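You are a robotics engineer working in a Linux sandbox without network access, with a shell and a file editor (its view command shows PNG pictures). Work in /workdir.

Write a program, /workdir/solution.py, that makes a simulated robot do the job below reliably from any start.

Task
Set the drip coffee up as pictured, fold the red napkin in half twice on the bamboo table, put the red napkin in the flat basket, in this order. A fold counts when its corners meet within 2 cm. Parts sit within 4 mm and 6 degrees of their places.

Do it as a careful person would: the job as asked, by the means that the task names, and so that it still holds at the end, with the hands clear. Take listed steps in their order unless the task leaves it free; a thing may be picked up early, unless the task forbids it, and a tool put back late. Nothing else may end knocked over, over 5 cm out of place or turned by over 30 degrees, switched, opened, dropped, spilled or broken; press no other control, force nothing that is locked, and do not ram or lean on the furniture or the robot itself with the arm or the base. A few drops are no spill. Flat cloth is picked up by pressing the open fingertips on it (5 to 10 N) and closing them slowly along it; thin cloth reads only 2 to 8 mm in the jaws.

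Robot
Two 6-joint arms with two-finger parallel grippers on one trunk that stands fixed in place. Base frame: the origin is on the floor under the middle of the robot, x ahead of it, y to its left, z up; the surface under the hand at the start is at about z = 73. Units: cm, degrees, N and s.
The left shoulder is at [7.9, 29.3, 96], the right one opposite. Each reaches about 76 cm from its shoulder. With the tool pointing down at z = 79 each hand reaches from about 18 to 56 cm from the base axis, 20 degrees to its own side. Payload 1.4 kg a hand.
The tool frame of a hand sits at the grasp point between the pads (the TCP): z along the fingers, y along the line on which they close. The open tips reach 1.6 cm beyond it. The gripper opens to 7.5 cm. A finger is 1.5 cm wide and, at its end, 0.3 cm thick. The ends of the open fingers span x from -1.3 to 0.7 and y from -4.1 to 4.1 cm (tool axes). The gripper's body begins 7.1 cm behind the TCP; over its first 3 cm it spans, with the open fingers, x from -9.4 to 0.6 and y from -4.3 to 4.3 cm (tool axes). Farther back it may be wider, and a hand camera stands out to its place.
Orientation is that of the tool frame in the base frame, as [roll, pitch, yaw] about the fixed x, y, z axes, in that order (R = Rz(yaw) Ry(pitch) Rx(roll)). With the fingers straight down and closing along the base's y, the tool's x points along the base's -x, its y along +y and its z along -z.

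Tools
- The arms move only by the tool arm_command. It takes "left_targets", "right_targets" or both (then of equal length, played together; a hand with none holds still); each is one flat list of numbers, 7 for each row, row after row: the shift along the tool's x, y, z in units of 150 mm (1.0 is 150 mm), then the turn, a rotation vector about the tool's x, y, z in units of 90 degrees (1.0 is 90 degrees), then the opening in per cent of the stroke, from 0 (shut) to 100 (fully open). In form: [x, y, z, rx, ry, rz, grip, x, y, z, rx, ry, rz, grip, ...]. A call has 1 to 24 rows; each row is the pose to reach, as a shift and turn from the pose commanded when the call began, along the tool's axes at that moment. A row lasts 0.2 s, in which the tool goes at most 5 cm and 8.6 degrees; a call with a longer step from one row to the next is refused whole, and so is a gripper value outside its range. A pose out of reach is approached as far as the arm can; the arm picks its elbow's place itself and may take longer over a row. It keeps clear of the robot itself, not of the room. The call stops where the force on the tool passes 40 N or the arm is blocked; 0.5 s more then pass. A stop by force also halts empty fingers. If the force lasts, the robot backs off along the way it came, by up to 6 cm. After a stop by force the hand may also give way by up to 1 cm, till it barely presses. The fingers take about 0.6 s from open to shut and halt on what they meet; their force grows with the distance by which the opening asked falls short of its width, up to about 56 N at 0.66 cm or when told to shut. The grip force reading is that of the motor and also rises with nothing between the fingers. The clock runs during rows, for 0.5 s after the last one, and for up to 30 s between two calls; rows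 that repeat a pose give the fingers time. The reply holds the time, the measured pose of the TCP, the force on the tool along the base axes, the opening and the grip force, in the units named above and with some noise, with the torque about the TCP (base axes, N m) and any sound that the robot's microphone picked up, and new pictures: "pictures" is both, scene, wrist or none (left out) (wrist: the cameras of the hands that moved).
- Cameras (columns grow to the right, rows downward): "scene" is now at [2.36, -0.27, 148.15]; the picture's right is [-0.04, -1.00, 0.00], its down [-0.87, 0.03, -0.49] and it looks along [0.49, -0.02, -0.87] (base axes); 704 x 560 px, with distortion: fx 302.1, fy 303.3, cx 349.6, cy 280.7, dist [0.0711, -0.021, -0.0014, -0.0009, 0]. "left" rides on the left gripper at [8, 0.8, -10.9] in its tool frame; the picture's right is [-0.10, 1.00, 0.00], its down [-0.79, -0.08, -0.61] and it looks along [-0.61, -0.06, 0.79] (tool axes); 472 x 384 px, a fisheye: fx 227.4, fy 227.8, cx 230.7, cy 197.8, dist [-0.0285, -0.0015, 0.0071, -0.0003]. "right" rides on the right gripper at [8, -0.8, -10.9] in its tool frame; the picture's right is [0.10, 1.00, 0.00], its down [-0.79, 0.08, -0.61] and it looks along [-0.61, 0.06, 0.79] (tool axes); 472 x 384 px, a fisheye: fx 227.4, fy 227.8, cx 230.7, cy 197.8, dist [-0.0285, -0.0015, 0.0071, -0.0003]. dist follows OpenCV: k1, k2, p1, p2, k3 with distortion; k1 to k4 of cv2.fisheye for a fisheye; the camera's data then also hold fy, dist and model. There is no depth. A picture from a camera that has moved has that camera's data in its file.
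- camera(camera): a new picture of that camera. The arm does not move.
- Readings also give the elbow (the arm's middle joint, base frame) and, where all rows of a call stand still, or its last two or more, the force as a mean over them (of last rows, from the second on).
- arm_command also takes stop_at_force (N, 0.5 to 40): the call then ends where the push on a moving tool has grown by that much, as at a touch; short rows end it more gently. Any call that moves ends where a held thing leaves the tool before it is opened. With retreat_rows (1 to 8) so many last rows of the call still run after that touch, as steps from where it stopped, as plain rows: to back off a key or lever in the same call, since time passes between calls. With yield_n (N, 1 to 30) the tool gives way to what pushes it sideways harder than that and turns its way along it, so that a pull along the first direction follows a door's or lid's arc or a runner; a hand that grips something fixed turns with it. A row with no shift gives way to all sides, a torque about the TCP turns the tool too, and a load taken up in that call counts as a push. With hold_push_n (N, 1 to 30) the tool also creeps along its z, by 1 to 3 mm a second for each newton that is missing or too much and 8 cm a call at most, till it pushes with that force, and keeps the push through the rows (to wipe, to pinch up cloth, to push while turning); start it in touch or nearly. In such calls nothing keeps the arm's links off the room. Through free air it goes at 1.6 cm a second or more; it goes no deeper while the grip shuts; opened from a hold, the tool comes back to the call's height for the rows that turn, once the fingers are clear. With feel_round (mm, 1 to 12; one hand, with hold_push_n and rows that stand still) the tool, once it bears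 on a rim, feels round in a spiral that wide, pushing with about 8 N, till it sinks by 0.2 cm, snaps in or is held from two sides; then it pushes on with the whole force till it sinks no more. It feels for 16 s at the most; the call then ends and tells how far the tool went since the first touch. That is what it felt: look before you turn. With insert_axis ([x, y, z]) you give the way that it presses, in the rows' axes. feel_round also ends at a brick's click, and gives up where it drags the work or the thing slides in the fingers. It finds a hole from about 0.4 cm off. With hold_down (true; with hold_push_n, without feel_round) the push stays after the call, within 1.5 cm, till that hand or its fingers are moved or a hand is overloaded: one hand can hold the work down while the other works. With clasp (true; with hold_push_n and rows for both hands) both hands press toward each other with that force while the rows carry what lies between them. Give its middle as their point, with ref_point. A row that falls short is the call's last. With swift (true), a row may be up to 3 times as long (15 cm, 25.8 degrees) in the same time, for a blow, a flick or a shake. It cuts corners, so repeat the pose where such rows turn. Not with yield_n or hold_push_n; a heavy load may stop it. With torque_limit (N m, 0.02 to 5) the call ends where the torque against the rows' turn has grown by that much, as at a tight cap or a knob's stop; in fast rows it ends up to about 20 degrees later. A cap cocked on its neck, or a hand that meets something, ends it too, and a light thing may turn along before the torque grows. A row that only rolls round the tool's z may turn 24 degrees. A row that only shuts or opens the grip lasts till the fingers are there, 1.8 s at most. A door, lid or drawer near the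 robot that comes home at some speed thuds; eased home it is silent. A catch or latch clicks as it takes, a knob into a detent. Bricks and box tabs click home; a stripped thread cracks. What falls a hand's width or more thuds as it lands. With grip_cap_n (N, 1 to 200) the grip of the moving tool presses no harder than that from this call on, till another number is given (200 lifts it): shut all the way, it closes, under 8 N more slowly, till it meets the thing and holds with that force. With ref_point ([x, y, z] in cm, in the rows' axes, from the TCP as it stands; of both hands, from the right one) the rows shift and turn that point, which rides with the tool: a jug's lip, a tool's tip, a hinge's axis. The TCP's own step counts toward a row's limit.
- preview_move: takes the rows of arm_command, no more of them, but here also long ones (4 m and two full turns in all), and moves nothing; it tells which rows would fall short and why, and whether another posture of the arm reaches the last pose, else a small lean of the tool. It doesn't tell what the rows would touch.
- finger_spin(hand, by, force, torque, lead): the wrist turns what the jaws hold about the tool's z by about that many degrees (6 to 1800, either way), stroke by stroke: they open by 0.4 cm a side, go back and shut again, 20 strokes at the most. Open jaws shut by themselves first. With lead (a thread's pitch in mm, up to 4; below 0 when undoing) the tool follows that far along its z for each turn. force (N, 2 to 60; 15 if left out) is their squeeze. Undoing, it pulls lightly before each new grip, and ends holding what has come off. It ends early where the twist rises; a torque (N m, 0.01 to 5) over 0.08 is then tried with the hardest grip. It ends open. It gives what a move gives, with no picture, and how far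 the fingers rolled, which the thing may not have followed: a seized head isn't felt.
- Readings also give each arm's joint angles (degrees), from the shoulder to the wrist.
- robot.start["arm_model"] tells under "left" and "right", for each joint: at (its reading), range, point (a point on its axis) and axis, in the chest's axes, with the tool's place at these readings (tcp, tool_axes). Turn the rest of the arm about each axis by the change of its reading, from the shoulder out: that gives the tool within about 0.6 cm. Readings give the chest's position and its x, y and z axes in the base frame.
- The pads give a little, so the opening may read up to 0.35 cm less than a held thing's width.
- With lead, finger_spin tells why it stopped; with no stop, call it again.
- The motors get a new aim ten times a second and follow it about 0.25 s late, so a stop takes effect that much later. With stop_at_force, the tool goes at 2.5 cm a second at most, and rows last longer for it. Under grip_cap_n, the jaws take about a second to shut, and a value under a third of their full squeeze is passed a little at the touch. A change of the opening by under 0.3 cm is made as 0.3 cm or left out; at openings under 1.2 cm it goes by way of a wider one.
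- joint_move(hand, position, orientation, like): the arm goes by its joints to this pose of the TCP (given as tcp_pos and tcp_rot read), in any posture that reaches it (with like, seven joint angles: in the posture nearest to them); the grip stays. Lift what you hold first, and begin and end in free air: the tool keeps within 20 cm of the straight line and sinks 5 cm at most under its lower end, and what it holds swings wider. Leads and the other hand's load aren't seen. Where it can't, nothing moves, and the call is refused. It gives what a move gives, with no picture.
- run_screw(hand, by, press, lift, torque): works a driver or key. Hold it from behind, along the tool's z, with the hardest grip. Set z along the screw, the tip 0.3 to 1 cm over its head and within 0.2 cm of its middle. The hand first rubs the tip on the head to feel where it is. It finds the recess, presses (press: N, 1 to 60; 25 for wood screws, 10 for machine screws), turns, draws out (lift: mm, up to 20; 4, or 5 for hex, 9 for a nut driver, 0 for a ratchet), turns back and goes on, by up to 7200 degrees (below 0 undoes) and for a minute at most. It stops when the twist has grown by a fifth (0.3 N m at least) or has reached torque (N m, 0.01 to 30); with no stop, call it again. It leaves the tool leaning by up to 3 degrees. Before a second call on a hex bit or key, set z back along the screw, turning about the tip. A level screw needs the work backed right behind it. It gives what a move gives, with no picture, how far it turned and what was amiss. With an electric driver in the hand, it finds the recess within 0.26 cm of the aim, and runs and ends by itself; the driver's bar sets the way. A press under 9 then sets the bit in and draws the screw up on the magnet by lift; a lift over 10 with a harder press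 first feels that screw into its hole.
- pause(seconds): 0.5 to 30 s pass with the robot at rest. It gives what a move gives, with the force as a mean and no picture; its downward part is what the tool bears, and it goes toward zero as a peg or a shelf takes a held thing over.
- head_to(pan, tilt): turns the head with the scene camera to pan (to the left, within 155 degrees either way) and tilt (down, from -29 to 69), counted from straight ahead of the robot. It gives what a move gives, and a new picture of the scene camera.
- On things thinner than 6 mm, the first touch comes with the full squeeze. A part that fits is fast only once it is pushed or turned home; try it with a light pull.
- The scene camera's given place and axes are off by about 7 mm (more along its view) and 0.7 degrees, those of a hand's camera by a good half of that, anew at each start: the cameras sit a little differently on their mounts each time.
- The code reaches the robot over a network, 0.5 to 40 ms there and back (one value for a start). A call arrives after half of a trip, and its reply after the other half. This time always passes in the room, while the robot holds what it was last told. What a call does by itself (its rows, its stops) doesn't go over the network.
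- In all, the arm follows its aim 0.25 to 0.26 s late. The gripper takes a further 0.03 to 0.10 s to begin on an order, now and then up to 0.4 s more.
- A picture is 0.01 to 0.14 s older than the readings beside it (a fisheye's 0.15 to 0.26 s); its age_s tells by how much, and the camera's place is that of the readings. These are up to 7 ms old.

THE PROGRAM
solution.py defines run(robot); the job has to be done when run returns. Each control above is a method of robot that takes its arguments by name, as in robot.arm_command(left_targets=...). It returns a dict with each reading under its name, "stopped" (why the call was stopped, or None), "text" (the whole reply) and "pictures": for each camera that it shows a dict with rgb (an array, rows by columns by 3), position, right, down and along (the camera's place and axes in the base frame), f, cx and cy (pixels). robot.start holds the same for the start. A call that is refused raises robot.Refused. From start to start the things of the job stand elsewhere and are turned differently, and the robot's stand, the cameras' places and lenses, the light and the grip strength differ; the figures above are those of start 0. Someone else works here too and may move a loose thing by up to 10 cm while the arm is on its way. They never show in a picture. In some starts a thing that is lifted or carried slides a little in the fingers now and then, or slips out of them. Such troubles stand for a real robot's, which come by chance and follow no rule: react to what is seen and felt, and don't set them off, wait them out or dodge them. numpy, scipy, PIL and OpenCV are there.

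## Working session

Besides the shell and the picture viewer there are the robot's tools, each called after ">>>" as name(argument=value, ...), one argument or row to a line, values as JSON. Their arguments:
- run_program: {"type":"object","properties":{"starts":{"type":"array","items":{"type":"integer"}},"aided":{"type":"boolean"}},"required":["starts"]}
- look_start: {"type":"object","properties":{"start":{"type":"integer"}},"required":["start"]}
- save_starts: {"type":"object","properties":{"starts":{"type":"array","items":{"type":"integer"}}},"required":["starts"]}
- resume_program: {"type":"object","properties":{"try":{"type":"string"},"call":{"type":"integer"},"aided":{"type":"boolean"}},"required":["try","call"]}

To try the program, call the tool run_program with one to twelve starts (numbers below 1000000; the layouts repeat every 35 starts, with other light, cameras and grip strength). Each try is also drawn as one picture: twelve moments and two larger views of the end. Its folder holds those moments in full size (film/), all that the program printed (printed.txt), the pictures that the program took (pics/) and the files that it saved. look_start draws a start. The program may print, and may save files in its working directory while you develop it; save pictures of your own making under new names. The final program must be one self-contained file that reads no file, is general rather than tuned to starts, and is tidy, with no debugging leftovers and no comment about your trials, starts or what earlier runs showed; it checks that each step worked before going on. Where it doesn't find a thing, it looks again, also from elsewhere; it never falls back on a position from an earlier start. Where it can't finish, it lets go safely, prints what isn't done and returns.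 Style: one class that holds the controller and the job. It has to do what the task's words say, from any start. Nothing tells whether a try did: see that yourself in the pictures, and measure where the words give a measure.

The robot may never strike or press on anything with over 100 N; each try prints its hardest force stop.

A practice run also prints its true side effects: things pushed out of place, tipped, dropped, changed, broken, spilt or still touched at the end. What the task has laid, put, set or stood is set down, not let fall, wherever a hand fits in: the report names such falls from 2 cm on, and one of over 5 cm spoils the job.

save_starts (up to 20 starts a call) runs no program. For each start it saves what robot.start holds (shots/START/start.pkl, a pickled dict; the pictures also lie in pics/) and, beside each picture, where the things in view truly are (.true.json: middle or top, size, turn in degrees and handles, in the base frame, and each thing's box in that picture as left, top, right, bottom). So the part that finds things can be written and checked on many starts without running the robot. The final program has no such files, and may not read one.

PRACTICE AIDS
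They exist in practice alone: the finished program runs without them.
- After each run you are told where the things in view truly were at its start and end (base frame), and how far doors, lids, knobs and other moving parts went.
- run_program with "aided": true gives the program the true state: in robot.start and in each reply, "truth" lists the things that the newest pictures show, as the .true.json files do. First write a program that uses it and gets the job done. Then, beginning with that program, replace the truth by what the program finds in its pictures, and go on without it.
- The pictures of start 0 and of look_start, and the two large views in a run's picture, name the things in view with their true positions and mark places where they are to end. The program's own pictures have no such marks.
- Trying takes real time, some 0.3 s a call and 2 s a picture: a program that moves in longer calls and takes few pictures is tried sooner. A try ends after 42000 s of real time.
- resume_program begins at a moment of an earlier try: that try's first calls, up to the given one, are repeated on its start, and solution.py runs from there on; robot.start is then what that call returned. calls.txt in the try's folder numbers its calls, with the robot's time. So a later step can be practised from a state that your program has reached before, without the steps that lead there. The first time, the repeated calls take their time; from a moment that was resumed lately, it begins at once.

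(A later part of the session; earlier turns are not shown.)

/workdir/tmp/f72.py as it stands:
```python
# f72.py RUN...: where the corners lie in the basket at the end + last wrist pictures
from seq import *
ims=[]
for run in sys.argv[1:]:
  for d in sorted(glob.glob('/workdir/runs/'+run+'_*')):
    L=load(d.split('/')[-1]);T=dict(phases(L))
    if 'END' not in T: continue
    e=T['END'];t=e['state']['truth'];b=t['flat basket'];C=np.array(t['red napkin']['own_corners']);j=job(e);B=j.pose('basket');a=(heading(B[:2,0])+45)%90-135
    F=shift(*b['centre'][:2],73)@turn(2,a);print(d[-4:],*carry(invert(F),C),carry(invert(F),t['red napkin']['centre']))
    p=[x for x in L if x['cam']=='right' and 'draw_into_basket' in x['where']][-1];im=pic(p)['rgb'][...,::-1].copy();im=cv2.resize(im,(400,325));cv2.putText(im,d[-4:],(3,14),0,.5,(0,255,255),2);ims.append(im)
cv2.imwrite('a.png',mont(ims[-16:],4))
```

```bash
cd /workdir; cat src/50_class.py
```

```text
# ---------------------------------------------------------------- the controller and the job

# The filter's blocks of six numbers, each with its mean and standard deviation at the start. A joint's
# error is an offset, a sag under its load, a lag behind its last motion, and a play that any move renews.
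ARM_ERRORS = {'offset': ([0] * 6, [1.5, 1.5, 1.5, 2, 2, 3]),
              'sag': ([0, 0.03, 0.1, 0.8, 0.8, 0], [0, 0.12, 0.25, 0.7, 0.7, 0.2]),
              'lag': ([0.12, 0.03, 0.03, 0, 0.05, 0.05], [0.06, 0.05, 0.06, 0.06, 0.07, 0.05]),
              'play': ([0] * 6, [0.07, 0.08, 0.1, 0.2, 0.25, 0.15]),
              'mount': ([0] * 6, [0.25, 0.25, 0.45, 0.4, 0.4, 0.4])}
BLOCKS = {'scene': ([0] * 6, [0.7, 0.7, 1.0, 0.7, 0.7, 0.7]), 'glance': ([0] * 6, [0.08] * 6),
          **{(hand, kind): prior for hand in SIDE for kind, prior in ARM_ERRORS.items()},
          **{name: ([0] * 6, [0] * 6) for name in (*RINGS, 'napkin')}}
SLOT = {key: slice(6 * i, 6 * i + 6) for i, key in enumerate(BLOCKS)}
# The share of a thing's edges that a picture has to show for it to count as seen.
SEEN = {'server': 0.47, 'phin': 0.5, 'lid': 0.55, 'tea': 0.5, 'press': 0.5, 'pot': 0.45, 'tumbler': 0.4,
        'basket': 0.45, 'napkin': 0.55}
# The score that a search's find has to reach.
FOUND = {'server': 0.5, 'phin': 0.35, 'lid': 0.45, 'tea': 0.18, 'press': 0.38, 'pot': 0.25, 'tumbler': 0.24, 'basket': 0.38}


class Job:
    """A step that can't be done raises RuntimeError; the job then lets go, looks again and tries anew."""

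    def __init__(self, robot):
        self.robot, self.reading = robot, robot.start
        self.x = np.concatenate([mean for mean, _ in BLOCKS.values()]).astype(float)
        self.spread = np.diag(np.concatenate([sigma for _, sigma in BLOCKS.values()]) ** 2)
        self.anchor, self.holder, self.fixtures, self.missed = {}, {}, {'table': shift(z=TABLE)}, set(FOUND)
        self.aim = {hand: self.read(hand) for hand in SIDE}
        self.gap = {hand: self.reading[hand + '_finger_gap'] for hand in SIDE}
        self.q = {hand: joints(hand, self.read(hand)) for hand in SIDE}
        self.loads = {hand: joint_loads(hand, self.q[hand]) for hand in SIDE}
        self.sense = {hand: np.zeros(6) for hand in SIDE}
        self.mount = {hand: invert(self.read(hand)) @ camera_pose(robot.start['pictures'][hand]) for hand in SIDE}
        self.pictures, self.placed, self.adrift, self.tilts = {}, [], set(), {}
        self.cloth = self.corners = self.edge = self.origin = None
        self.yaw = 0.0

    # ------------------------------------------------------------ the belief

    def read(self, hand):
        roll, pitch, yaw = self.reading[hand + '_tcp_rot']
        return shift(*self.reading[hand + '_tcp_pos']) @ turn(2, yaw) @ turn(1, pitch) @ turn(0, roll)

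    def joint_errors(self, hand, x, loads):
        offset, sag, lag, play = (x[SLOT[hand, kind]] for kind in ('offset', 'sag', 'lag', 'play'))
        return offset + sag * loads - lag * self.sense[hand] + play

    def tool(self, hand, x=None):
        """Where the hand truly is."""
        x = self.x if x is None else x
        return links(hand, self.q[hand] + self.joint_errors(hand, x, self.loads[hand]))[-1]

    def tools(self):
        return {hand: self.tool(hand) for hand in SIDE}

    def reading_for(self, hand, pose):
        """What the hand reads when it truly is at pose."""
        q = joints(hand, pose)
        q -= self.joint_errors(hand, self.x, joint_loads(hand, q))
        return links(hand, np.clip(q, JOINT_LOW + 1, JOINT_HIGH - 1))[-1]

    def eye(self, camera, x=None):
        x = self.x if x is None else x
        if camera == 'scene':
            return self.pictures['scene']['pose'] @ twist(x[SLOT['scene']] + x[SLOT['glance']])
        return self.tool(camera, x) @ self.mount[camera] @ twist(x[SLOT[camera, 'mount']])

    def pose(self, name, x=None):
        x = self.x if x is None else x
        local = self.anchor[name] @ twist(x[SLOT[name]])
        return self.tool(self.holder[name], x) @ local if self.holder.get(name) else local

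    def poses(self):
        return {**self.fixtures, **{name: self.pose(name) for name in self.anchor}}

    def columns(self, *owners):
        """The filter's entries that belong to these things, hands or cameras."""
        owners += ('glance',) * ('scene' in owners) + tuple(self.holder.get(owner) for owner in owners)
        return [i for key, slot in SLOT.items() if (key if isinstance(key, str) else key[0]) in owners
                for i in range(slot.start, slot.stop)]

    def learn(self, miss, *owners):
        """Updates the filter with the knowledge that miss(x) is a standard normal error."""
        prior = self.x
        for _ in range(3):
            value, slope = derive(miss, self.x, self.columns(*owners))
            gain = np.linalg.solve(slope @ self.spread @ slope.T + np.eye(len(value)), slope @ self.spread).T
            before, self.x = self.x, prior - gain @ (value - slope @ (self.x - prior))
            if abs(self.x - before).max() < 0.3:
                break
        rest = np.eye(len(prior)) - gain @ slope
        self.spread = rest @ self.spread @ rest.T + gain @ gain.T

    def forget(self, key, kept, sigma):
        """Keeps only a share of what is known of a block, and adds new doubt."""
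        slot, kept = SLOT[key], np.broadcast_to(kept, 6)
        self.x[slot] *= kept
        self.spread[slot] *= kept[:, None]
        self.spread[:, slot] *= kept
        self.spread[slot, slot] += np.diag(np.square(sigma))

    def put(self, name, pose, sigma):
        self.anchor[name], self.holder[name] = pose, None
        self.forget(name, 0, sigma)

    def loosen(self, name, slide, angle):
        """Allows for a thing's having moved: over its support, or between the pads."""
        if self.holder[name]:
            lever = invert(self.anchor[name]) @ shift(*PAD)
            slope = derive(lambda v: untwist(lever @ twist(v) @ invert(lever)), np.zeros(6), range(6))[1]
            slope *= [slide, 0.005, slide, angle / 10, angle, angle / 10]
            self.spread[SLOT[name], SLOT[name]] += slope @ slope.T
        elif self.pose(name)[2, 3] > TABLE + 0.6:
            self.forget(name, 1, [slide / 2, slide / 2, slide / 2, angle, angle, 0])
        else:
            self.forget(name, 1, [slide, slide, 0, 0, 0, angle])

    def hand_over(self, name, holder):
        """Lets a thing ride with a hand from now on, or with none."""
        def local(x):
            return (invert(self.tool(holder, x)) if holder else np.eye(4)) @ self.pose(name, x)

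        anchor, change = local(self.x), np.eye(len(self.x))
        change[SLOT[name]] = derive(lambda x: untwist(invert(anchor) @ local(x)), self.x, self.columns(name, holder))[1]
        self.spread = change @ self.spread @ change.T
        self.x[SLOT[name]] = 0
        self.anchor[name], self.holder[name] = anchor, holder

    def note(self, reply):
        self.reading = reply
        for hand in SIDE:
            q = joints(hand, self.read(hand))
            moved, self.q[hand] = q - self.q[hand], q
            if abs(moved).max() > 0.12:
                self.loads[hand] = joint_loads(hand, q)
                self.sense[hand] = np.clip(self.sense[hand] + moved / 0.2, -1, 1)
                kept = np.exp(-abs(moved) / 1.0 - 0.1)
                self.forget((hand, 'play'), kept, np.sqrt(1 - kept ** 2) * ARM_ERRORS['play'][1])
                self.forget((hand, 'offset'), 1, np.full(6, 0.015 * np.sqrt(abs(moved).max())))
                for name in (name for name, holder in self.holder.items() if holder == hand):
                    self.loosen(name, 0.02 + 0.003 * abs(moved).max(), 0.2 + 0.03 * abs(moved).max())

    # ------------------------------------------------------------ looking

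    def develop(self, camera, picture):
        picture = self.pictures[camera] = dict(picture, planes=colour_planes(picture['rgb']))
        if camera == 'scene':
            picture.update(pose=camera_pose(picture), clear=np.ones(picture['planes'].shape[:2], np.float32))
            self.forget('glance', 0, BLOCKS['glance'][1])
        else:
            tool = invert(self.eye(camera)) @ self.tool(camera)
            picture['clear'] = hand_mask(picture, tool, self.reading[camera + '_finger_gap'])
        picture['tint'] = table_tint(picture)
        return picture

    def register(self, picture, relative, edges_at, enough, *owners):
        """Fits edges whose pose in the camera's frame is relative(x), and learns from them if enough are found."""
        guess = relative(self.x)
        slope = derive(lambda x: untwist(invert(guess) @ relative(x)), self.x, self.columns(*owners))[1]
        spread = slope @ self.spread @ slope.T
        pose, share, evidence = fit_edges(picture, guess, spread, edges_at)
        if enough - 0.15 < share < enough + 0.15:
            freer = fit_edges(picture, guess, 5 * spread, edges_at)
            if freer[1] > share + 0.25:
                pose, share, evidence = freer
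        if share >= enough:
            self.learn(lambda x: evidence[0] @ untwist(invert(pose) @ relative(x)) - evidence[1], *owners)
        return share >= enough

    def see_fingers(self, hand, picture):
        """Learns from the fingers' outline how the camera sits on the hand."""
        picture = dict(picture, planes=colour_planes(picture['rgb']), clear=np.ones(picture['rgb'].shape[:2], 'f4'))
        edges = finger_edges(self.reading[hand + '_finger_gap'])
        return self.register(picture, lambda x: invert(self.mount[hand] @ twist(x[SLOT[hand, 'mount']])),
                             lambda _: edges, 0.6, hand)

    def see(self, camera, name):
        """Looks for a thing in a camera's last picture: True if seen, False if it isn't there, None if unsure."""
        picture, eye, poses = self.pictures[camera], self.eye(camera), self.poses()

        def edges_at(pose):
            edges = unhidden_edges(name, {**poses, name: eye @ pose}, eye[:3, 3])
            if len(edges) == 0:
                return edges
            return edges[sample(picture['clear'], project(picture, carry(pose, edges[:, :3]))) > 0.9]

        def relative(x):
            return invert(self.eye(camera, x)) @ self.pose(name, x)

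        guess = relative(self.x)
        shown, whole = len(edges_at(guess)), len(thing_edges(name, invert(guess)[:3, 3]))
        if shown < max(10, 0.3 * whole):
            return None
        if self.register(picture, relative, edges_at, SEEN[name], camera, name):
            return True
        if name in self.placed or self.sunk(name) or shown < 0.6 * whole and not self.holder[name]:
            return None
        spread = self.spread.copy()
        self.loosen(name, 0.8, 6)
        if self.register(picture, relative, edges_at, SEEN[name] + 0.1, camera, name):
            return True
        self.spread = spread
        return False

    def observe(self, camera, picture):
        """Updates the belief from a picture."""
        self.develop(camera, picture)
        for name in SEEN:
            seen = self.see(camera, name) if name in self.anchor else None
            if seen is not None:
                self.missed = self.missed - {name} if seen else self.missed | {name}

    def search(self, camera, strictness=1.0):
        """Searches the table in a camera's last picture for the missed things; tells whether all are found."""
        for name in FOUND:
            if name not in self.missed or self.holder.get(name):
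                continue
            others = {other: self.pose(other) for other in self.anchor.keys() - self.missed - set(self.placed)}
            for score, pose in find_on_table(self.pictures[camera], self.eye(camera), name):
                middle = np.append(carry(pose, [0, 0, 0.6]), 1.0)
                if score > FOUND[name] * strictness and middle[0] > (self.edge or 0) - 3 and all(
                        distance(middle, *other) > 0 for other in others.items() if other[0] in FOUND):
                    self.put(name, pose, [1, 1, 0.02, 0.1, 0.1, 3])
                    if self.see(camera, name) or strictness == 1:
                        self.missed.discard(name)
                        break
            for part in self.placed if name == 'server' else []:
                self.put(part, seat(part, self.poses()), [0.5, 0.5, 0.1, 1.5, 1.5, 0])
        return not self.missed & {name for name in FOUND if not self.holder.get(name)}

    def survey(self):
        """Parks the hands and finds what is not where it was thought to be: with the scene camera, then with a hand's."""
        for pan, tilt, aside in ((-6, 58, 0), (-14, 62, 5), (4, 54, 8)):
            for hand in sorted(SIDE, key=lambda hand: self.read(hand)[0, 3]):
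                self.park(hand, aside)
            self.note(self.robot.head_to(pan=pan, tilt=tilt))
            self.observe('scene', self.reading['pictures']['scene'])
            if self.search('scene'):
                return
        for x, y in [] if self.load('right') else itertools.product((28, 42), (-35, -18, 0)):
            self.travel('right', tool_pose([x, y, 96], heading(outward('right', [x, y]))), look=True)
            if self.search('right', 0.7):
                return
        raise RuntimeError('not found: ' + ', '.join(sorted(self.missed)))

    # ------------------------------------------------------------ moving

    def play(self, rows, look=False, **options):
        """Sends rows of (commanded pose, opening in cm) for one or both hands; tells whether all of them ran."""
        count = len(next(iter(rows.values())))
        for first in range(0, count, 24):
            targets = {}
            for hand, line in rows.items():
                back = invert(self.aim[hand])
                targets[hand + '_targets'] = [
                    float(value) for pose, gap in line[first:first + 24]
                    for value in (*untwist(back @ pose) / np.repeat([15, 90], 3), np.clip(100 * gap / STROKE, 0, 100))]
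            last = first + 24 >= count
            self.note(self.robot.arm_command(pictures='wrist' if look and last else 'none', **targets, **options))
            cut = self.reading['stopped'] or 'out of reach' in self.reading['text']
            for hand, line in rows.items():
                self.aim[hand], self.gap[hand] = line[first:first + 24][-1]
                if cut or 'hold_push_n' in options:
                    self.aim[hand] = self.read(hand)
                    self.adrift.add(hand)
            for name, holder in self.holder.items():
                if holder and self.gap[holder] == 0 and not self.holds(holder, GRIPS[name][0]):
                    self.hand_over(name, None)
                    self.put(name, shift(*self.pose(name)[:2, 3], TABLE), [2, 2, 0.02, 0.1, 0.1, 3])
                    self.missed.add(name)
                    raise RuntimeError(f'the {name} slipped out of the fingers')
            if cut:
                return False
        for hand in rows if look else []:
            self.observe(hand, self.reading['pictures'][hand])
        return True

    def settle(self, hand):
        """Makes the commanded pose known again after a call that left it unknown. For free air only."""
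        if hand in self.adrift:
            self.aim[hand] = self.read(hand)
            with contextlib.suppress(self.robot.Refused):
                self.note(self.robot.joint_move(hand=hand, position=self.reading[hand + '_tcp_pos'],
                                                orientation=self.reading[hand + '_tcp_rot'],
                                                like=self.reading[hand + '_joint angles']))
                self.adrift.discard(hand)

    def glide(self, ways, gap=None, speed=3.0, look=False, rest=0, **options):
        """Moves hands together through commanded poses, easing into and out of each."""
        rows = {hand: [] for hand in ways}
        for leg in range(len(next(iter(ways.values())))):
            ends = {hand: ([self.aim[hand]] + way)[leg:leg + 2] for hand, way in ways.items()}
            if all(abs(a - b).max() < 1e-3 for a, b in ends.values()):
                continue
            cruise = max(steps_between(a, b, speed, 2.7 * speed) for a, b in ends.values())
            pace = np.minimum(1, (np.minimum(np.arange(cruise + 2), np.arange(cruise + 2)[::-1]) + 1) / 3)
            pace = pace if cruise > 1 else np.ones(1)
            for hand, (a, b) in ends.items():
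                rows[hand] += [blend(a, b, share) for share in np.cumsum(pace) / pace.sum()]
        for hand, line in rows.items():
            line += [ways[hand][-1]] * max(rest, 2 * look, len(line) == 0)
        return self.play({hand: [(pose, self.gap[hand] if gap is None else gap) for pose in line]
                          for hand, line in rows.items()}, look, **options)

    def go(self, hand, *poses, **options):
        """Moves a hand through true poses."""
        return self.glide({hand: [self.reading_for(hand, pose) for pose in poses]}, **options)

    def nudge(self, hand, pose, wiggle=0.0, **options):
        """Corrects a hand by what it lacks of a true pose nearby, so that friction is made up for.

        The command never lies more than a light push under the hand. A wiggle circles round it on the way.
        """
        wanted = self.reading_for(hand, pose)
        lead = untwist(invert(wanted) @ self.aim[hand] @ invert(self.tool(hand)) @ pose)
        lead *= np.repeat([min(1, 1.0 / (norm(lead[:3]) + 1e-9)), min(1, 1.0 / (norm(lead[3:]) + 1e-9))], 3)
        aim = wanted @ twist(lead)
        aim[2, 3] = max(aim[2, 3], self.read(hand)[2, 3] - 1.1)
        if wiggle:
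            phases = np.linspace(0, np.pi, 22)
            way = [shift(*wiggle * np.sin(a) ** 0.5 * turn(2, np.degrees(6 * a))[:2, 0]) @ aim for a in phases[:-1]]
            return self.play({hand: [(pose, self.gap[hand]) for pose in way + [aim] * 3]}, **options)
        return self.glide({hand: [aim]}, **{'speed': 0.7, **options})

    def load(self, hand):
        for name, holder in self.holder.items():
            if holder == hand:
                return name, invert(self.tool(hand)) @ self.pose(name)
        return None

    def travel(self, hand, goal, spared=(), **options):
        """Takes a hand to a true pose, over whatever stands between."""
        gap = max(self.reading[hand + '_finger_gap'], options.get('gap') or 0)
        way, _ = plan_route(hand, self.tools(), goal, gap, self.poses(), spared, self.load(hand))
        if hand in self.adrift or options.get('gap', STROKE) < gap - 0.1:
            self.go(hand, way.pop(0))
            self.settle(hand)
        if not self.go(hand, *way, **options):
            raise RuntimeError('the arm did not get to where it was sent')

    def park(self, hand, aside=0):
        """Takes a hand out of the scene camera's way; what it holds stays upright."""
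        goal = tool_pose([22 - aside / 2, -(41 + aside) * SIDE[hand], 100], -20 * SIDE[hand])
        if self.load(hand):
            lean = np.degrees(np.arccos(-self.tool(hand)[2, 2]))
            goal = tool_pose([28, -(50 + aside) * SIDE[hand], 93], -40 * SIDE[hand], lean)
        if norm((self.tool(hand) - goal)[:3, 3]) > 3.5:
            self.travel(hand, goal)

    def fingers(self, hand, gap, rows=3, **options):
        line = [(self.aim[hand], value) for value in np.linspace(self.reading[hand + '_finger_gap'], gap, rows + 1)[1:]]
        return self.play({hand: line + line[-1:] * 2}, **options)
```

```bash
cd /workdir; cat src/60_coffee.py src/80_run.py; diff tmp/src_v23/70_napkin.py src/70_napkin.py | grep '^<' | cut -c1-200
```

```text
    # ------------------------------------------------------------ the coffee

    def off_seat(self, name, aside=(0, 0, 0)):
        """A part's distance from its place, or from a spot aside of it, level and in height, and its tilt."""
        miss = invert(shift(*aside) @ seat(name, self.poses())) @ self.pose(name)
        return norm(miss[:2, 3]), miss[2, 3], np.degrees(np.arccos(min(miss[2, 2], 1)))

    def sunk(self, name):
        """Whether the press has dipped into the cup, where little of it shows."""
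        if name != 'press' or 'phin' not in self.anchor:
            return False
        level, height, _ = self.off_seat(name)
        return level < 1.5 and height < STACKING[name][2] + 0.8

    def between_pads(self, hand, name, x):
        held = invert(self.tool(hand, x)) @ self.pose(name, x)
        return np.array([carry(held, [0, 0, GRIPS[name][1] + 1])[1] / 0.06, held[1, 2] / np.radians(0.7)])

    def holds(self, hand, width):
        return abs(self.reading[hand + '_finger_gap'] - width) < 0.7

    def withdraw(self, hand, rise, **options):
        """Draws a hand back from a thing: upward, and along the fingers where they lean."""
        start = self.tool(hand)
        back = -start[:3, 2] * [1, 1, 0]
        self.go(hand, shift(*(back * rise * 0.7)) @ shift(z=rise) @ start, speed=1.5, **options)

    def sighted(self, name, hand):
        """Whether a thing is where it is thought to be; if the hand's last picture missed it, it looks from higher up."""
        if name in self.missed:
            self.go(hand, shift(z=6) @ self.tool(hand), speed=2.0, look=True)
        return name not in self.missed

    def grasp(self, name, hand, grip, width, above):
        """Comes down on a thing and closes the fingers on it; grip gives the hand's pose from the thing's."""
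        def goal(rise=0.0):
            return shift(z=rise) @ grip(self.pose(name))

        self.park('left' if hand == 'right' else 'right')
        planned = self.pose(name)[:3, 3]
        self.travel(hand, goal(above), gap=opening(width), look=True)
        if not self.sighted(name, hand) or norm(self.pose(name)[:3, 3] - planned) > 1.5:
            raise RuntimeError(f'the {name} has been moved')
        self.go(hand, goal(above), goal(0.3), speed=1.5, look=True)
        for _ in range(5):
            if (abs(goal() - self.tool(hand))[:3, 3] < [0.2, 0.2, 0.3]).all():
                break
            self.nudge(hand, goal(), look=True)
        if norm((goal() - self.tool(hand))[:3, 3]) > 0.7:
            raise RuntimeError(f'the {name} is not between the fingers')
        self.fingers(hand, width + 0.5, 2, grip_cap_n=GRIP_FORCE)
        self.fingers(hand, 0, 1, grip_cap_n=GRIP_FORCE)
        if not self.holds(hand, width):
            raise RuntimeError(f'the fingers missed the {name}')

    def take(self, name, hand, lean, yaw):
        """Grips a part and lifts it a little."""
        width, height = GRIPS[name]
        self.grasp(name, hand, lambda pose: grip_pose(name, pose[:3, 3], yaw, lean), width, HEIGHTS[name] - height + 3)
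        self.origin = self.pose(name)[:3, 3], yaw
        self.forget(name, 1, [0.15, 0.15, 0.03, 1.5, 1.5, 0])
        self.learn(lambda x: self.between_pads(hand, name, x), hand, name)
        self.hand_over(name, hand)
        self.go(hand, shift(z=2) @ self.tool(hand), speed=1.0, look=True)

    def holding_at(self, hand, foot, yaw):
        """The hand's pose that has the held part at foot, as upright as the arm's reach allows."""
        back = invert(self.load(hand)[1])
        back = turn(2, 90 - heading(back[:2, 1])) @ back
        poses = [shift(*foot) @ turn(2, yaw) @ turn(1, -tilt) @ back for tilt in range(9)]
        return max(poses, key=lambda pose: min(leeway(hand, pose), 2))

    def let_go(self, name, hand, rest):
        """Opens the fingers on a part that should come to rest at the given pose, and looks at it."""
        self.fingers(hand, GRIPS[name][0] + 0.5, 3)
        self.put(name, rest, [0.12, 0.12, 0.1, 1.5, 1.5, 0])
        self.missed.discard(name)
        self.fingers(hand, min(GRIPS[name][0] + 1.3, STROKE), 2, look=True)
        self.withdraw(hand, HEIGHTS[name] - GRIPS[name][1] + 2, look=True)

    def set_down(self, name, hand, yaw):
        """Brings the held part over its place, lowers it in and lets go.

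        The hand's camera tells least how far away the part is, so further tries aim a little nearer and farther.
        """
        depth, aside = STACKING[name][2], np.zeros(3)

        def over(rise):
            return self.holding_at(hand, seat(name, self.poses())[:3, 3] + aside + [0, 0, rise], yaw)

        def step(rise, wiggle=0.0):
            for support in supports(name):
                self.loosen(support, 0.02 + wiggle / 5, 0.15)
            self.nudge(hand, over(rise), wiggle, look=True)
            return self.off_seat(name, aside)[:2]

        self.travel(hand, over(depth + 2), supports(name), speed=2.0, look=True)
        if 'server' in self.missed:
            self.survey()
            self.travel(hand, over(depth + 2), supports(name), speed=2.0, look=True)
        for attempt, farther in enumerate((0, -0.2, 0.2, 0, -0.4, 0.4)):
            aside = farther * turn(2, yaw)[:3, 0]
            level, height, _ = self.off_seat(name, aside)
            for _ in range(7):
                if level < 0.1 and depth + 0.15 < height < depth + 1.0:
                    break
                level, height = step(max(depth + 0.6, height - 0.7))
            stalls = 0
            while height > (0.5 if name == 'press' else 0.15) and stalls < (1 if height < 0.3 else 3):
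                before = height
                level, height = step(max(height - 0.9, -0.2), (0.2 + 0.04 * attempt) * stalls)
                stalls += height > before - 0.12
            if height < max(0.35, depth / 4):
                break
            self.go(hand, shift(z=max(depth + 1 - height, 0.8)) @ self.tool(hand), speed=0.7, look=True)
        else:
            raise RuntimeError(f'the {name} does not go into its place')
        self.let_go(name, hand, seat(name, self.poses()))

    def stand(self, name, hand, foot, yaw):
        """Stands a held part on a free spot."""
        self.travel(hand, self.holding_at(hand, foot + [0, 0, 1.5], yaw), speed=2.0, look=True)
        for _ in range(5):
            if self.pose(name)[2, 3] > foot[2] + 0.15:
                self.nudge(hand, self.holding_at(hand, foot, yaw), look=True)
        self.let_go(name, hand, shift(*self.pose(name)[:2, 3], foot[2]))

    def set_aside(self, name):
        foot, hand, lean, yaw_up, yaw_down = plan_aside(name, self.poses(), self.cloth, self.edge)
        self.take(name, hand, lean, yaw_up)
        self.stand(name, hand, foot, yaw_down)

    def slide_server(self, way, hand, width, grip):
        """Grips a ring of the empty server and slides it over the table."""
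        self.grasp('server', hand, lambda pose: pose @ grip, width, 4)
        self.put('server', way[-1], [0.8, 0.8, 0.02, 0.1, 0.1, 5])
        self.go(hand, *(pose @ grip for pose in way[1:]), speed=0.7)
        self.fingers(hand, opening(width))
        self.withdraw(hand, 4, look=True)
        self.survey()

    def make_room(self):
        """Brings the empty server's rings within easy reach; the part nearest to it may have to give way."""
        for _ in range(3):
            poses = self.poses()
            merit = seating_merit(poses)
            slide = plan_slide(poses, self.cloth, merit + 0.6 if merit > 0 else 2) if merit < 3.3 else None
            if slide:
                self.slide_server(*slide)
            elif merit > 0:
                return
            else:
                self.set_aside(min(STACKING, key=lambda name: norm((poses[name] - poses['server'])[:3, 3])))
        if seating_merit(self.poses()) < 0:
            raise RuntimeError('the server is out of reach')

    def place(self, name):
        def plan():
            return plan_part(name, self.poses(), seat(name, self.poses())[:3, 3])

        merit, hand, lean, yaw_up, yaw_down = plan()
        if merit < 0:
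            self.set_aside(name)
            merit, hand, lean, yaw_up, yaw_down = plan()
        if merit < 0:
            raise RuntimeError(f'there is no room to handle the {name}')
        self.take(name, hand, lean, yaw_up)
        self.set_down(name, hand, yaw_down)
        if not self.sighted(name, hand) or (np.abs(self.off_seat(name)) > [0.4, 0.4, 5]).any():
            raise RuntimeError(f'the {name} does not sit in its place')
        self.placed.append(name)

    # ------------------------------------------------------------ the whole job

    def release(self):
        """Sets down what the hands hold, and lets go."""
        pinching = [hand for hand in SIDE if self.holds_cloth(hand)]
        if pinching:
            for hand in pinching:
                self.settle(hand)
            drop = min(clearance([self.tool(hand)], 0, self.poses()) for hand in pinching) - 2
            self.glide({hand: [shift(z=-max(drop, 0)) @ self.aim[hand]] for hand in pinching}, speed=1.5)
        for hand in SIDE:
            if self.load(hand):
                name = self.load(hand)[0]
                self.go(hand, shift(z=STACKING[name][2] + 1.5) @ self.tool(hand), speed=1.0)
                self.stand(name, hand, *self.origin)
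            elif self.gap[hand] == 0:
                self.fingers(hand, min(self.reading[hand + '_finger_gap'] + 2, STROKE))
                self.withdraw(hand, 3)

    def attempt(self, step, *arguments):
        """Does a step of the job; after a trouble it lets go, looks and tries again. Tells whether it is done."""
        for tries in range(4):
            try:
                if tries:
                    self.release()
                    for hand in SIDE:
                        self.forget((hand, 'offset'), 1, np.full(6, 0.5))
                    self.survey()
                step(*arguments)
                return True
            except (RuntimeError, self.robot.Refused) as trouble:
                print(trouble)
        return False

    def begin(self):
        self.find_napkin()
        self.fixtures['card'] = shift(*self.pose('server')[:3, 3]) @ CARD

    def finish(self):
        self.release()
        for hand in sorted(SIDE, key=lambda hand: self.read(hand)[0, 3]):
            self.park(hand)

    def run(self):
        for hand in SIDE:
            self.see_fingers(hand, self.robot.start['pictures'][hand])
        steps = [('finding the things', self.begin), ('making room', self.make_room),
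                 *((f'setting up the {name}', self.place, name) for name in STACKING),
                 ('folding the napkin', self.fold), ('putting the napkin in the basket', self.stow)]
        while steps and self.attempt(*steps[0][1:]):
            del steps[0]
        for _ in range(2):
            with contextlib.suppress(RuntimeError, self.robot.Refused):
                self.finish()
        print('Not done: ' + ', '.join(words for words, *_ in steps) if steps else 'Done.')


def run(robot):
    Job(robot).run()
<     def press(self, ways, shares, force):
<         for tries in range(V['levels']):
<                 rows[hand] = [(tips @ turn(1, roll) @ invert(tips) @ self.aim[hand], self.gap[hand])] * (5 if tries else 10)
<                 miss = shares[hand] - self.lever(hand, ways[hand]) / (self.gap[hand] / 2)
<             self.levelled(ways, rolls)
<         for hand in (hand for hand, roll in rolls.items() if shares[hand] and not roll):
<     def levelled(self, *args):
<         pass
< 
<     def pinch(self, frames, facings, spots, layers, upright=10, retries=2):
<         """Gathers cloth between the fingers and lifts it a little. Returns where in their frames the hands hold it.
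<         Each hand has a frame on a corner, with x into the cloth, and a spot in it. There its inner finger stands, while
<         the outer one sweeps up the hem from the table.
<             return carry(frames[hand], [spots[hand][0] - wide / 2, spots[hand][1], 0]), heading(ways[hand]) + 90 * facings[hand]
<             back = z * np.tan(np.radians(lean)) + 0.012 * lean
<             return tips_pose(spot + carry(turn(2, yaw + swing), [-back, 0, z]), yaw + swing, lean, -(1 + 0.8 * layers) * facings[hand])
<             self.tilts.update(ease({hand: aim(hand) for hand in frames}, self.poses(), guesses, frames, self.tools(), wide, upright)[1])
<             pose, gap = gathering(self.aim[hand], ways[hand], start, gap, V['thick'][layers // 2], V['follow'])
<             drift = V['drift'] * (layers == 2) * (0.6 + 2.4 * np.tan(np.radians(self.tilts[hand][1]))) * (start - gap) / wide
<             return shift(*carry(turn(2, aim(hand)[1]), [-drift, 0, 0])) @ pose, gap
<         height, wide, ways = 0.5 * layers - 0.3, V['gap1'] if layers < 4 else V['deep3'] + V['wide4'], {hand: frame[:3, 0] for hand, frame in frames.items()}
<         doubts = dict.fromkeys(frames, 4 if layers == 1 else 5)
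<             raise RuntimeError("the napkin's corner is not where it was")
<         held = {hand: spots[hand] + (carry(self.tool(hand), TIPS) - carry(over(hand, height + 0.7), TIPS)) @ frame[:3, :2]
<         self.press(ways, dict.fromkeys(frames, V['share'][layers // 2]), V['force'])
<         self.pressed(frames, held, spots, V['force'])
<             shares = [*np.linspace(1, 0, int(max(starts.values()) / 0.35) + 2)[1:], 0, 0]
<             if self.play({hand: [closing(hand, start, start * share) for share in shares] for hand, start in starts.items()}, look=True, hold_push_n=V['force']):
<         return held | self.pinch(empty, facings, spots, layers, upright, retries - 1) if empty else held
< 
<     def pressed(self, frames, held, deep, force):
<         self.play({hand: [(self.aim[hand], self.gap[hand])] for hand in frames}, look=True, hold_push_n=force)
<         return flat_frame(self.corners[:2].mean(0), yaw), {hand: flat_frame(corner, yaw) for hand, corner in zip(SIDE, self.corners)}
<         way = turn(2, heading(carry(self.tool('left'), TIPS) - carry(self.tool('right'), TIPS)))[:3, 0]
<         return pull + 2 * V['slack'] if pull > 0.35 else 0
<     def open_toward(self, moves, opening):
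<         shares = [*np.linspace(0, 1, int(4 + max(map(norm, moves.values()))) + 1)[1:], 1]
<         if not self.play({hand: [(shift(*move * share) @ self.aim[hand], opening * share) for share in shares] for hand, move in moves.items()}, look=True):
<             self.play({hand: [(self.aim[hand], opening)] * 3 for hand in moves}, look=True)
<         self.glide({hand: [shift(*self.aim[hand][:2, 2] * -back * height, height) @ self.aim[hand]] for hand in hands}, gap=gap, speed=1.5, look=True)
<         self.tilts.update(ease(ends, self.poses(), None, aims, self.tools(), 3, V['lean4'])[1])
<                 poses[hand] = tips_pose(spot + carry(turn(2, yaw + swing), [-z * np.tan(np.radians(lean)), 0, z]), yaw + swing, lean, roll)
<             self.glide({hand: [self.reading_for(hand, pose)] for hand, pose in poses.items()}, gap=gap, speed=2.0, look=z < 3)
<         self.play({hand: [(self.aim[hand], gap)] * 10 for hand in aims}, look=True, hold_push_n=V['force2'])
<     def smooth(self, hand, corner, inset, facing):
<         One finger holds the cloth down while the other, a little higher, opens over the hem.
<         way, start, lift = corner[:3, 0], V['gap4'], V['lift4']
<         spot = carry(corner, [V['behind'] - start / 2, inset, 0])
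<         self.touch({hand: (spot, heading(way) + 90 * facing)}, -3 * way, start, facing * np.degrees(lift / (start + 0.3)))
<         gaps = np.minimum(np.arange(start + 0.4, V['behind'] + V['past'] + 0.8, 0.4), V['behind'] + V['past'])
<         self.play({hand: [gathering(self.aim[hand], way, start, gap, -lift, V['follow4']) for gap in gaps]}, look=True, hold_push_n=V['force2'])
< 
<     def slide(self, aims, way):
<         """Presses shut fingers on the napkin and draws it over the table."""
<         self.touch(aims, way)
<         self.glide({hand: [shift(*way) @ self.aim[hand]] for hand in aims}, speed=0.8, hold_push_n=V['force2'])
<         self.rise(aims, 8)
<         self.corners += way
<         """Slides the napkin away from the table's edge and the trunk until there is room to pinch its near hem."""
<         way = start[:3, 0] * (max(self.edge + room + 1.5, V['near1']) - self.corners[:2, 0].min())
<             self.slide(line_aims(start, 13, 0, width, facings), way)
<             holds = {'left': V['hold1'][0] + 0.07 * max(self.tilts['left'][1] - 29, 0), 'right': V['hold1'][1]}
<             return {hand: (carry(frame, [holds[hand] + x, held[hand][1] + V['bias1'][hand == 'right'], z]), heading(site[:2, 0]) + 90)
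<                     for hand, frame in ends.items()}
<         self.draw_back({'left': -0.5, 'right': 0.5}, 22, 2.0)
<         spots = {hand: (V['deep1'], SIDE[hand] * inset) for hand, inset in zip(SIDE, V['inset1'])}
<         held = self.pinch(frames, facings, spots, 1, np.clip(lean - 5, 10, V['up1']))
<         width, hang = norm(self.corners[0] - self.corners[1]) + held['left'][1] - held['right'][1], SQUARE - 2.6
<         self.lead(*(aims(blend(start @ shift(9), site @ shift(-2), share), 0, hang + 2) for share in (0.25, 0.5, 0.75, 1)), speed=2.0, look=True)
<             self.lead(aims(site, 3.5, hang - 3), aims(site, 10, hang - 10), aims(site, 17, hang - 17), speed=1.5, look=True)
<             for x, z in V['way1']:
<         self.lead(over(0, V['low1']), level=SIDE, speed=1.5, look=True)
<         strain = self.strain()
<         ends = {hand: end @ shift(y=SIDE[hand] * strain / 2) for hand, end in ends.items()}
<         self.align(self.lead(over(0, V['low1']), level=SIDE, speed=1.0))
<         self.open_toward(dict.fromkeys(SIDE, -site[:3, 0] * V['fore1']), V['open1'])
<         """Strokes along the crease that the first fold's pinch has left at the strip's near corner."""
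<             spot = carry(frames['left'], [3, -1.5, z])
<             self.travel('left', ease({'left': (spot, heading(frames['left'][:2, 0]) - 90)}, self.poses(), None, SIDE, self.tools())[0]['left'], gap=5, look=True)
<         self.smooth('left', frames['left'], -V['inset4'], -1)
<         for left in reversed(range(5)):
<             held = self.pinch(frames, {'left': -1}, {'left': (V['deep2'], -V['inset2'][0])}, 2, V['up2'][0])
<             if gap < V['wedge'] and (gap + 0.002 * force > 0.26 or not left):
<             self.open_toward({'left': -frame[:3, 0] * V['fore1']}, V['open1'])
<     def overshoot(self, corner):
<         """How far the upper layers will spring beyond a corner of the lower ones, judged by how short the packet is."""
<         return 1.6 * (15.2 - np.quantile(beside, 0.996)) if len(beside) > 300 else 0
<         """Lifts the strip's near end over to its far end."""
<             return {hand: (carry(ends[hand], [land - x, wide * (hand == 'right') - held[hand][1] - V['out2'], z]),
<                            heading(start[:2, 0]) + 90 * facings[hand]) for hand in hands}
<         self.draw_back({'left': -0.5}, 0, 2.9)
<         held = self.take_open_corner(frames['left'])
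<         self.go('left', tips_pose([*carry(self.tool('left'), TIPS)[:2], TABLE + V['wait2']], heading(start[:2, 0]) - 90, V['lean2']), speed=2.0)
<         held |= self.pinch({'right': frames['right']}, facings, {'right': (V['deep2'], V['inset2'][1])}, 2, V['up2'][1])
<         back = max(self.corners[2:, 0].mean() - max(V['far'], self.edge + 18), 0)
<         ends = dict.fromkeys(SIDE, flat_frame(self.corners[3] - back * start[:3, 0], heading(start[:2, 0]) + 180))
<         way = start[:3, 0]
<         doubts, style = {'left': 7}, dict(level=['left'], upright=V['up3'], onward=way * V['fore2'])
<         land, wide = V['land'], V['wide2']
<         self.lead(over(land - 24.8, 6), speed=1.5, look=True)
<         self.lead(over(land - 20.8, 10), over(land - 14.3, 11), **style, speed=1.5, look=True)
<         for again in (0, 1):
<             for x, z in (*V['way2'][again:], (0, V['low2'])):
<                 follow()
<                 self.lead(over(x, z), **style, speed=1.5, look=True)
<             dragged, beyond = follow(), self.overshoot(ends['left'])
<             if again or dragged < V['again'] and beyond < V['beyond']:
<             land += np.clip(beyond - 0.2, 0, 1.8)
<         self.align(self.lead(over(0, V['low2'], ['right']), **style, speed=1.5, look=True))
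<         self.open_toward({'right': way * V['fore2']}, V['open2'])
<         self.align(self.lead(over(0, V['low4'], ['left']), **{**style, 'upright': V['up4']}, speed=1.5, look=True))
<         self.open_toward({'left': way * V['fore4'] + [0, 0, V['rise4']]}, V['open4'])
<         self.smooth('left', ends['left'], V['inset4'], 1)
<     def retire(self, hands, height, leaving=None):
<         """Takes hands up off the cloth, and then those that are leaving toward their own sides."""
<         self.rise(hands, height, back=0.5)
<         aims = {}
<         for hand in hands if leaving is None else leaving:
<             spot, yaw = carry(self.tool(hand), TIPS), heading(-self.tool(hand)[:2, 0])
<             aims[hand] = np.array([0.55 * spot[0] + 16, spot[1] - V['aside'] * SIDE[hand], TABLE + 17]), 0.6 * yaw
<         if aims:
<             self.lead(aims)
< 
<             frames = (blend(start, end, share) for share in np.linspace(0, 1, 5))
<             return [tips_pose(carry(frame, [0, 0, z]), heading(frame[:2, 0]) + yaw, V['lean5']) for frame in frames]
<         poses, gap = self.poses(), V['gap5']
<         yaw = min(range(-180, 180, 10), key=lambda yaw: sum(norm(strains('left', pose, gap, poses)) + 0.01 * abs(joints('left', pose)[5]) for pose in way(yaw)))
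<         self.travel('left', way(yaw, 7)[0], gap=gap, look=True)
<         for share in np.linspace(0, 1, V['stages'] + 1)[1:]:
<             self.press({'left': self.tool('left')[:3, 1] * [1, 1, 0]}, {'left': 0}, V['force5'])
<             before = blend(start, end, share - 1 / V['stages'])
<             steps = (blend(start, end, share - rest / V['stages']) for rest in (0.5, 0))
<             self.go('left', *(step @ invert(before) @ self.tool('left') for step in steps), speed=V['speed5'], look=True, hold_push_n=V['force5'])
<         nearest = carry(self.pose('server'), [[x, y, 0] for x in (-6.4, 6.4) for y in (-4.7, 4.7)])[:, 0].min() - 2
<         return max(min(self.pose('basket')[0, 3], nearest - V['lane'], 45), self.edge + 10)
<             end = flat_frame([x, max(30 - np.sqrt(49 ** 2 - (x - 6) ** 2), -5)], V['yaw5'])
<         self.pinch({'right': spine}, {'right': -1}, {'right': (V['deep3'], 0.5)}, 4)
<         gate = flat_frame([self.lane(), min(end[1, 3] + V['gate'], start[1, 3] - 3)], -90)
<         self.lead(trail(start, 2, V['high4']), trail(gate, 0, V['high4']), trail(rim, 0, V['high5']), speed=V['speed3'], look=True)
<         self.lead(trail(end, -2, V['high5']), trail(end, V['end3'] - 0.7, V['high5'] - 2.5), speed=V['speed3'], look=True)
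<         self.align(self.lead(trail(end, V['end3'], V['low3']), level=['right'], speed=1.0, look=True))
<         self.open_toward({'right': end[:3, 0] * V['fore3']}, V['open3'])
```

```bash
cd /workdir; grep -n "retire(" tmp/src_v23/70_napkin.py; grep -n "pressed\|overshoot" tmp/seq.py tmp/f41.py tmp/f60.py tmp/f70.py tmp/f71.py tmp/f72.py tmp/f26.py tmp/f28.py; cat tmp/seq.py; cat tmp/f70.py; cat tmp/f41.py; cat tmp/f71.py
```

```text
298:        self.retire(SIDE, 6, ['right'])
371:        self.retire(['right'], 7)
376:        self.retire(['left'], 7)
389:    def retire(self, hands, height, leaving=None):
414:        self.retire(['left'], 7)
tmp/f60.py:16:    o=open(d+'/out.txt').read();m=re.findall(r'@ pressed l obs \d+ miss (\[.*?\])',o)
tmp/f71.py:11:    m=re.findall(r'@ pressed r obs \d+ miss (\[.*?\]) z (\S+) roll (\S+) (.*)',o)
# seq.py RUN [tags]: napkin offsets (relative to corner 3, packet frame) at the end of each phase
from rp import *
def phases(L):
    S=[];last=''
    for e in L:
        t=e['state']['truth'].get('red napkin');w=e['where']
        if not t or t['lies_open']>.9: continue
        if 'survey' in w: tag={'first_fold':'F1','second_fold':'F2','square_up':'SQ','swivel':'SW','draw_into_basket':'END'}.get(last)
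        else:
            last=next((n for n in('first_fold','second_fold','square_up','swivel','draw_into_basket') if n in w),last);tag=None
            if last=='second_fold': tag='opn'+e['cam'][0] if w.endswith('open_toward') else 'pre' if w.endswith('smooth>touch') else 'pin'+e['cam'][0] if w.endswith('pinch>rise') else None
            elif last=='square_up': tag='sqp' if w.endswith('pinch>rise') else 'sqo' if w.endswith('square_up>rise') or w.endswith('open_toward') else None
            elif last=='draw_into_basket': tag='cap' if w.endswith('pinch>rise') else 'cal' if w.endswith('basket>lead') else None
        if not tag: continue
        if S and S[-1][0]==tag: S.pop()
        S.append((tag,e))
    return S
def offsets(e):
    t=e['state']['truth']['red napkin'];C=np.array(t['own_corners']);one=norm(C[0]-C[1])>20
    a=heading(C[3]-C[2]) if one else heading(C.mean(0)-t['centre'])-45;R=turn(2,a)[:3,:3]
    return one,a,(C-C[3])@R,t
if __name__=='__main__':
  for d in sorted(glob.glob('/workdir/runs/'+sys.argv[1]+'*')):
    L=load(d.split('/')[-1]);o=open(d+'/out.txt').read();k=d.split('start')[-1];print(k,o.split('\n')[0][:70],[l[3:50] for l in o.split('\n') if l[:2]=='>>'][:8])
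    for tag,e in phases(L):
        if len(sys.argv)>2 and tag not in sys.argv[2:]: continue
        one,a,C,t=offsets(e);f=lambda v:'%4.1f,%4.1f,%4.1f'%tuple(v)
        if one: print('   %-4s#%d a%3.0f 0-3 %s | 1-2 %s'%(tag,e['i'],a,f(C[0]),f(C[1]-C[2])))
        else: print('   %-4s#%d a%3.0f c0 %s | c1 %s | c2 %s MAX %.1f xy %.1f'%(tag,e['i'],a,f(C[0]),f(C[1]),f(C[2]),norm(C[:,None]-C,axis=2).max(),norm(C[:,None,:2]-C[:,:2],axis=2).max()))
# f70.py RUN...: collects F1, pre and F2 offsets
from seq import *
D=[]
for run in sys.argv[1:]:
  for d in sorted(glob.glob('/workdir/runs/'+run+'_*')):
    L=load(d.split('/')[-1]);P=phases(L);F=[e for t,e in P if t=='F2' and not offsets(e)[0]];F1=[e for t,e in P if t=='F1' and offsets(e)[0]]
    if not F or not F1: continue
    C=offsets(F[0])[2];A=offsets(F1[0])[2];pre=[e for t,e in P if t=='pre']
    D.append((run,d[-4:],A[0],A[1]-A[2],C,offsets(pre[0])[2] if pre else C))
pickle.dump(D,open('f70.pkl','wb'))
# f41.py RUN...: fold-2 packet length seen by the left wrist at each waypoint vs the outcome
from seq import *
import re
ims=[];D=[]
for run in sys.argv[1:]:
  for d in sorted(glob.glob('/workdir/runs/'+run+'_*')):
    L=load(d.split('/')[-1]);P=phases(L);F=[e for t,e in P if t=='F2' and not offsets(e)[0]]
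    if not F: continue
    E=[e for e in L if 'second_fold' in e['where'] and e['cam']=='left'];i=max(n for n,e in enumerate(E) if e['where'].endswith('open_toward'))
    Cf=offsets(F[-1])[2];pl=[x for t_,x in P if t_=='pinl'][-1];a=offsets(pl)[1];R=turn(2,a)[:3,:3]
    s='';row=[]
    for e in E[i-5:i+2]+[E[-1]]:
        j=job(e);p=j.develop('left',pic(e));C=np.array(e['state']['truth']['red napkin']['own_corners']);tip=carry(j.tool('left'),TIPS)
        fr=flat_frame(C[3],a+180);k=j.spot_corner('left',fr,1,4)
        if k is None: s+='      None      |';row.append([np.nan]*3);continue
        S=(cloth_spots(p,j.eye('left'))-fr[:3,3]-k)@R;B=S[(S[:,1]<-1.5)&(S[:,1]>-4)]
        l=-np.quantile(B[:,0],.004);t=(tip-fr[:3,3]-k)@R;s+=' %5.1f %3.1f %4.1f |'%(t[0],t[2],l);row.append([t[0],t[2],l])
    base=max(Cf[0,0],0);print(run,d[-4:],s,'c1 %4.1f c2 %4.1f'%(Cf[1,0]-base,Cf[2,0]-base));D.append((run,row,Cf[1,0]-base,Cf[2,0]-base))
pickle.dump(D,open('f41.pkl','wb'))
# f71.py RUN...: what the carry does to the corners
from seq import *
import re
for run in sys.argv[1:]:
  for d in sorted(glob.glob('/workdir/runs/'+run+'_*')):
    L=load(d.split('/')[-1]);P=phases(L);T=dict(P);o=open(d+'/out.txt').read()
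    if not {'cap','cal'}<=set(T): continue
    i=[n for n,(t,e) in enumerate(P) if t=='cap'][0];A=offsets(P[i-1][1])
    if A[0]: continue
    A=A[2];f=lambda t:' '.join('%4.1f,%4.1f'%tuple(v[:2]) for v in (offsets(T[t])[2]-A)[:3])
    m=re.findall(r'@ pressed r obs \d+ miss (\[.*?\]) z (\S+) roll (\S+) (.*)',o)
    g=[l for l in o.split('\n') if 'draw_into_basket>pinch>rise r' in l.replace(' r ',' r',1) or 'basket>pinch>rise' in l and l[0]=='#']
    print(run,d[-4:],o.split('\n')[0][:32],'|',f('cap'),'|',f('END' if 'END' in T else 'cal'),'|',*m[-1],len(g),g[-1].split('gap')[1][:12] if g else '')
```

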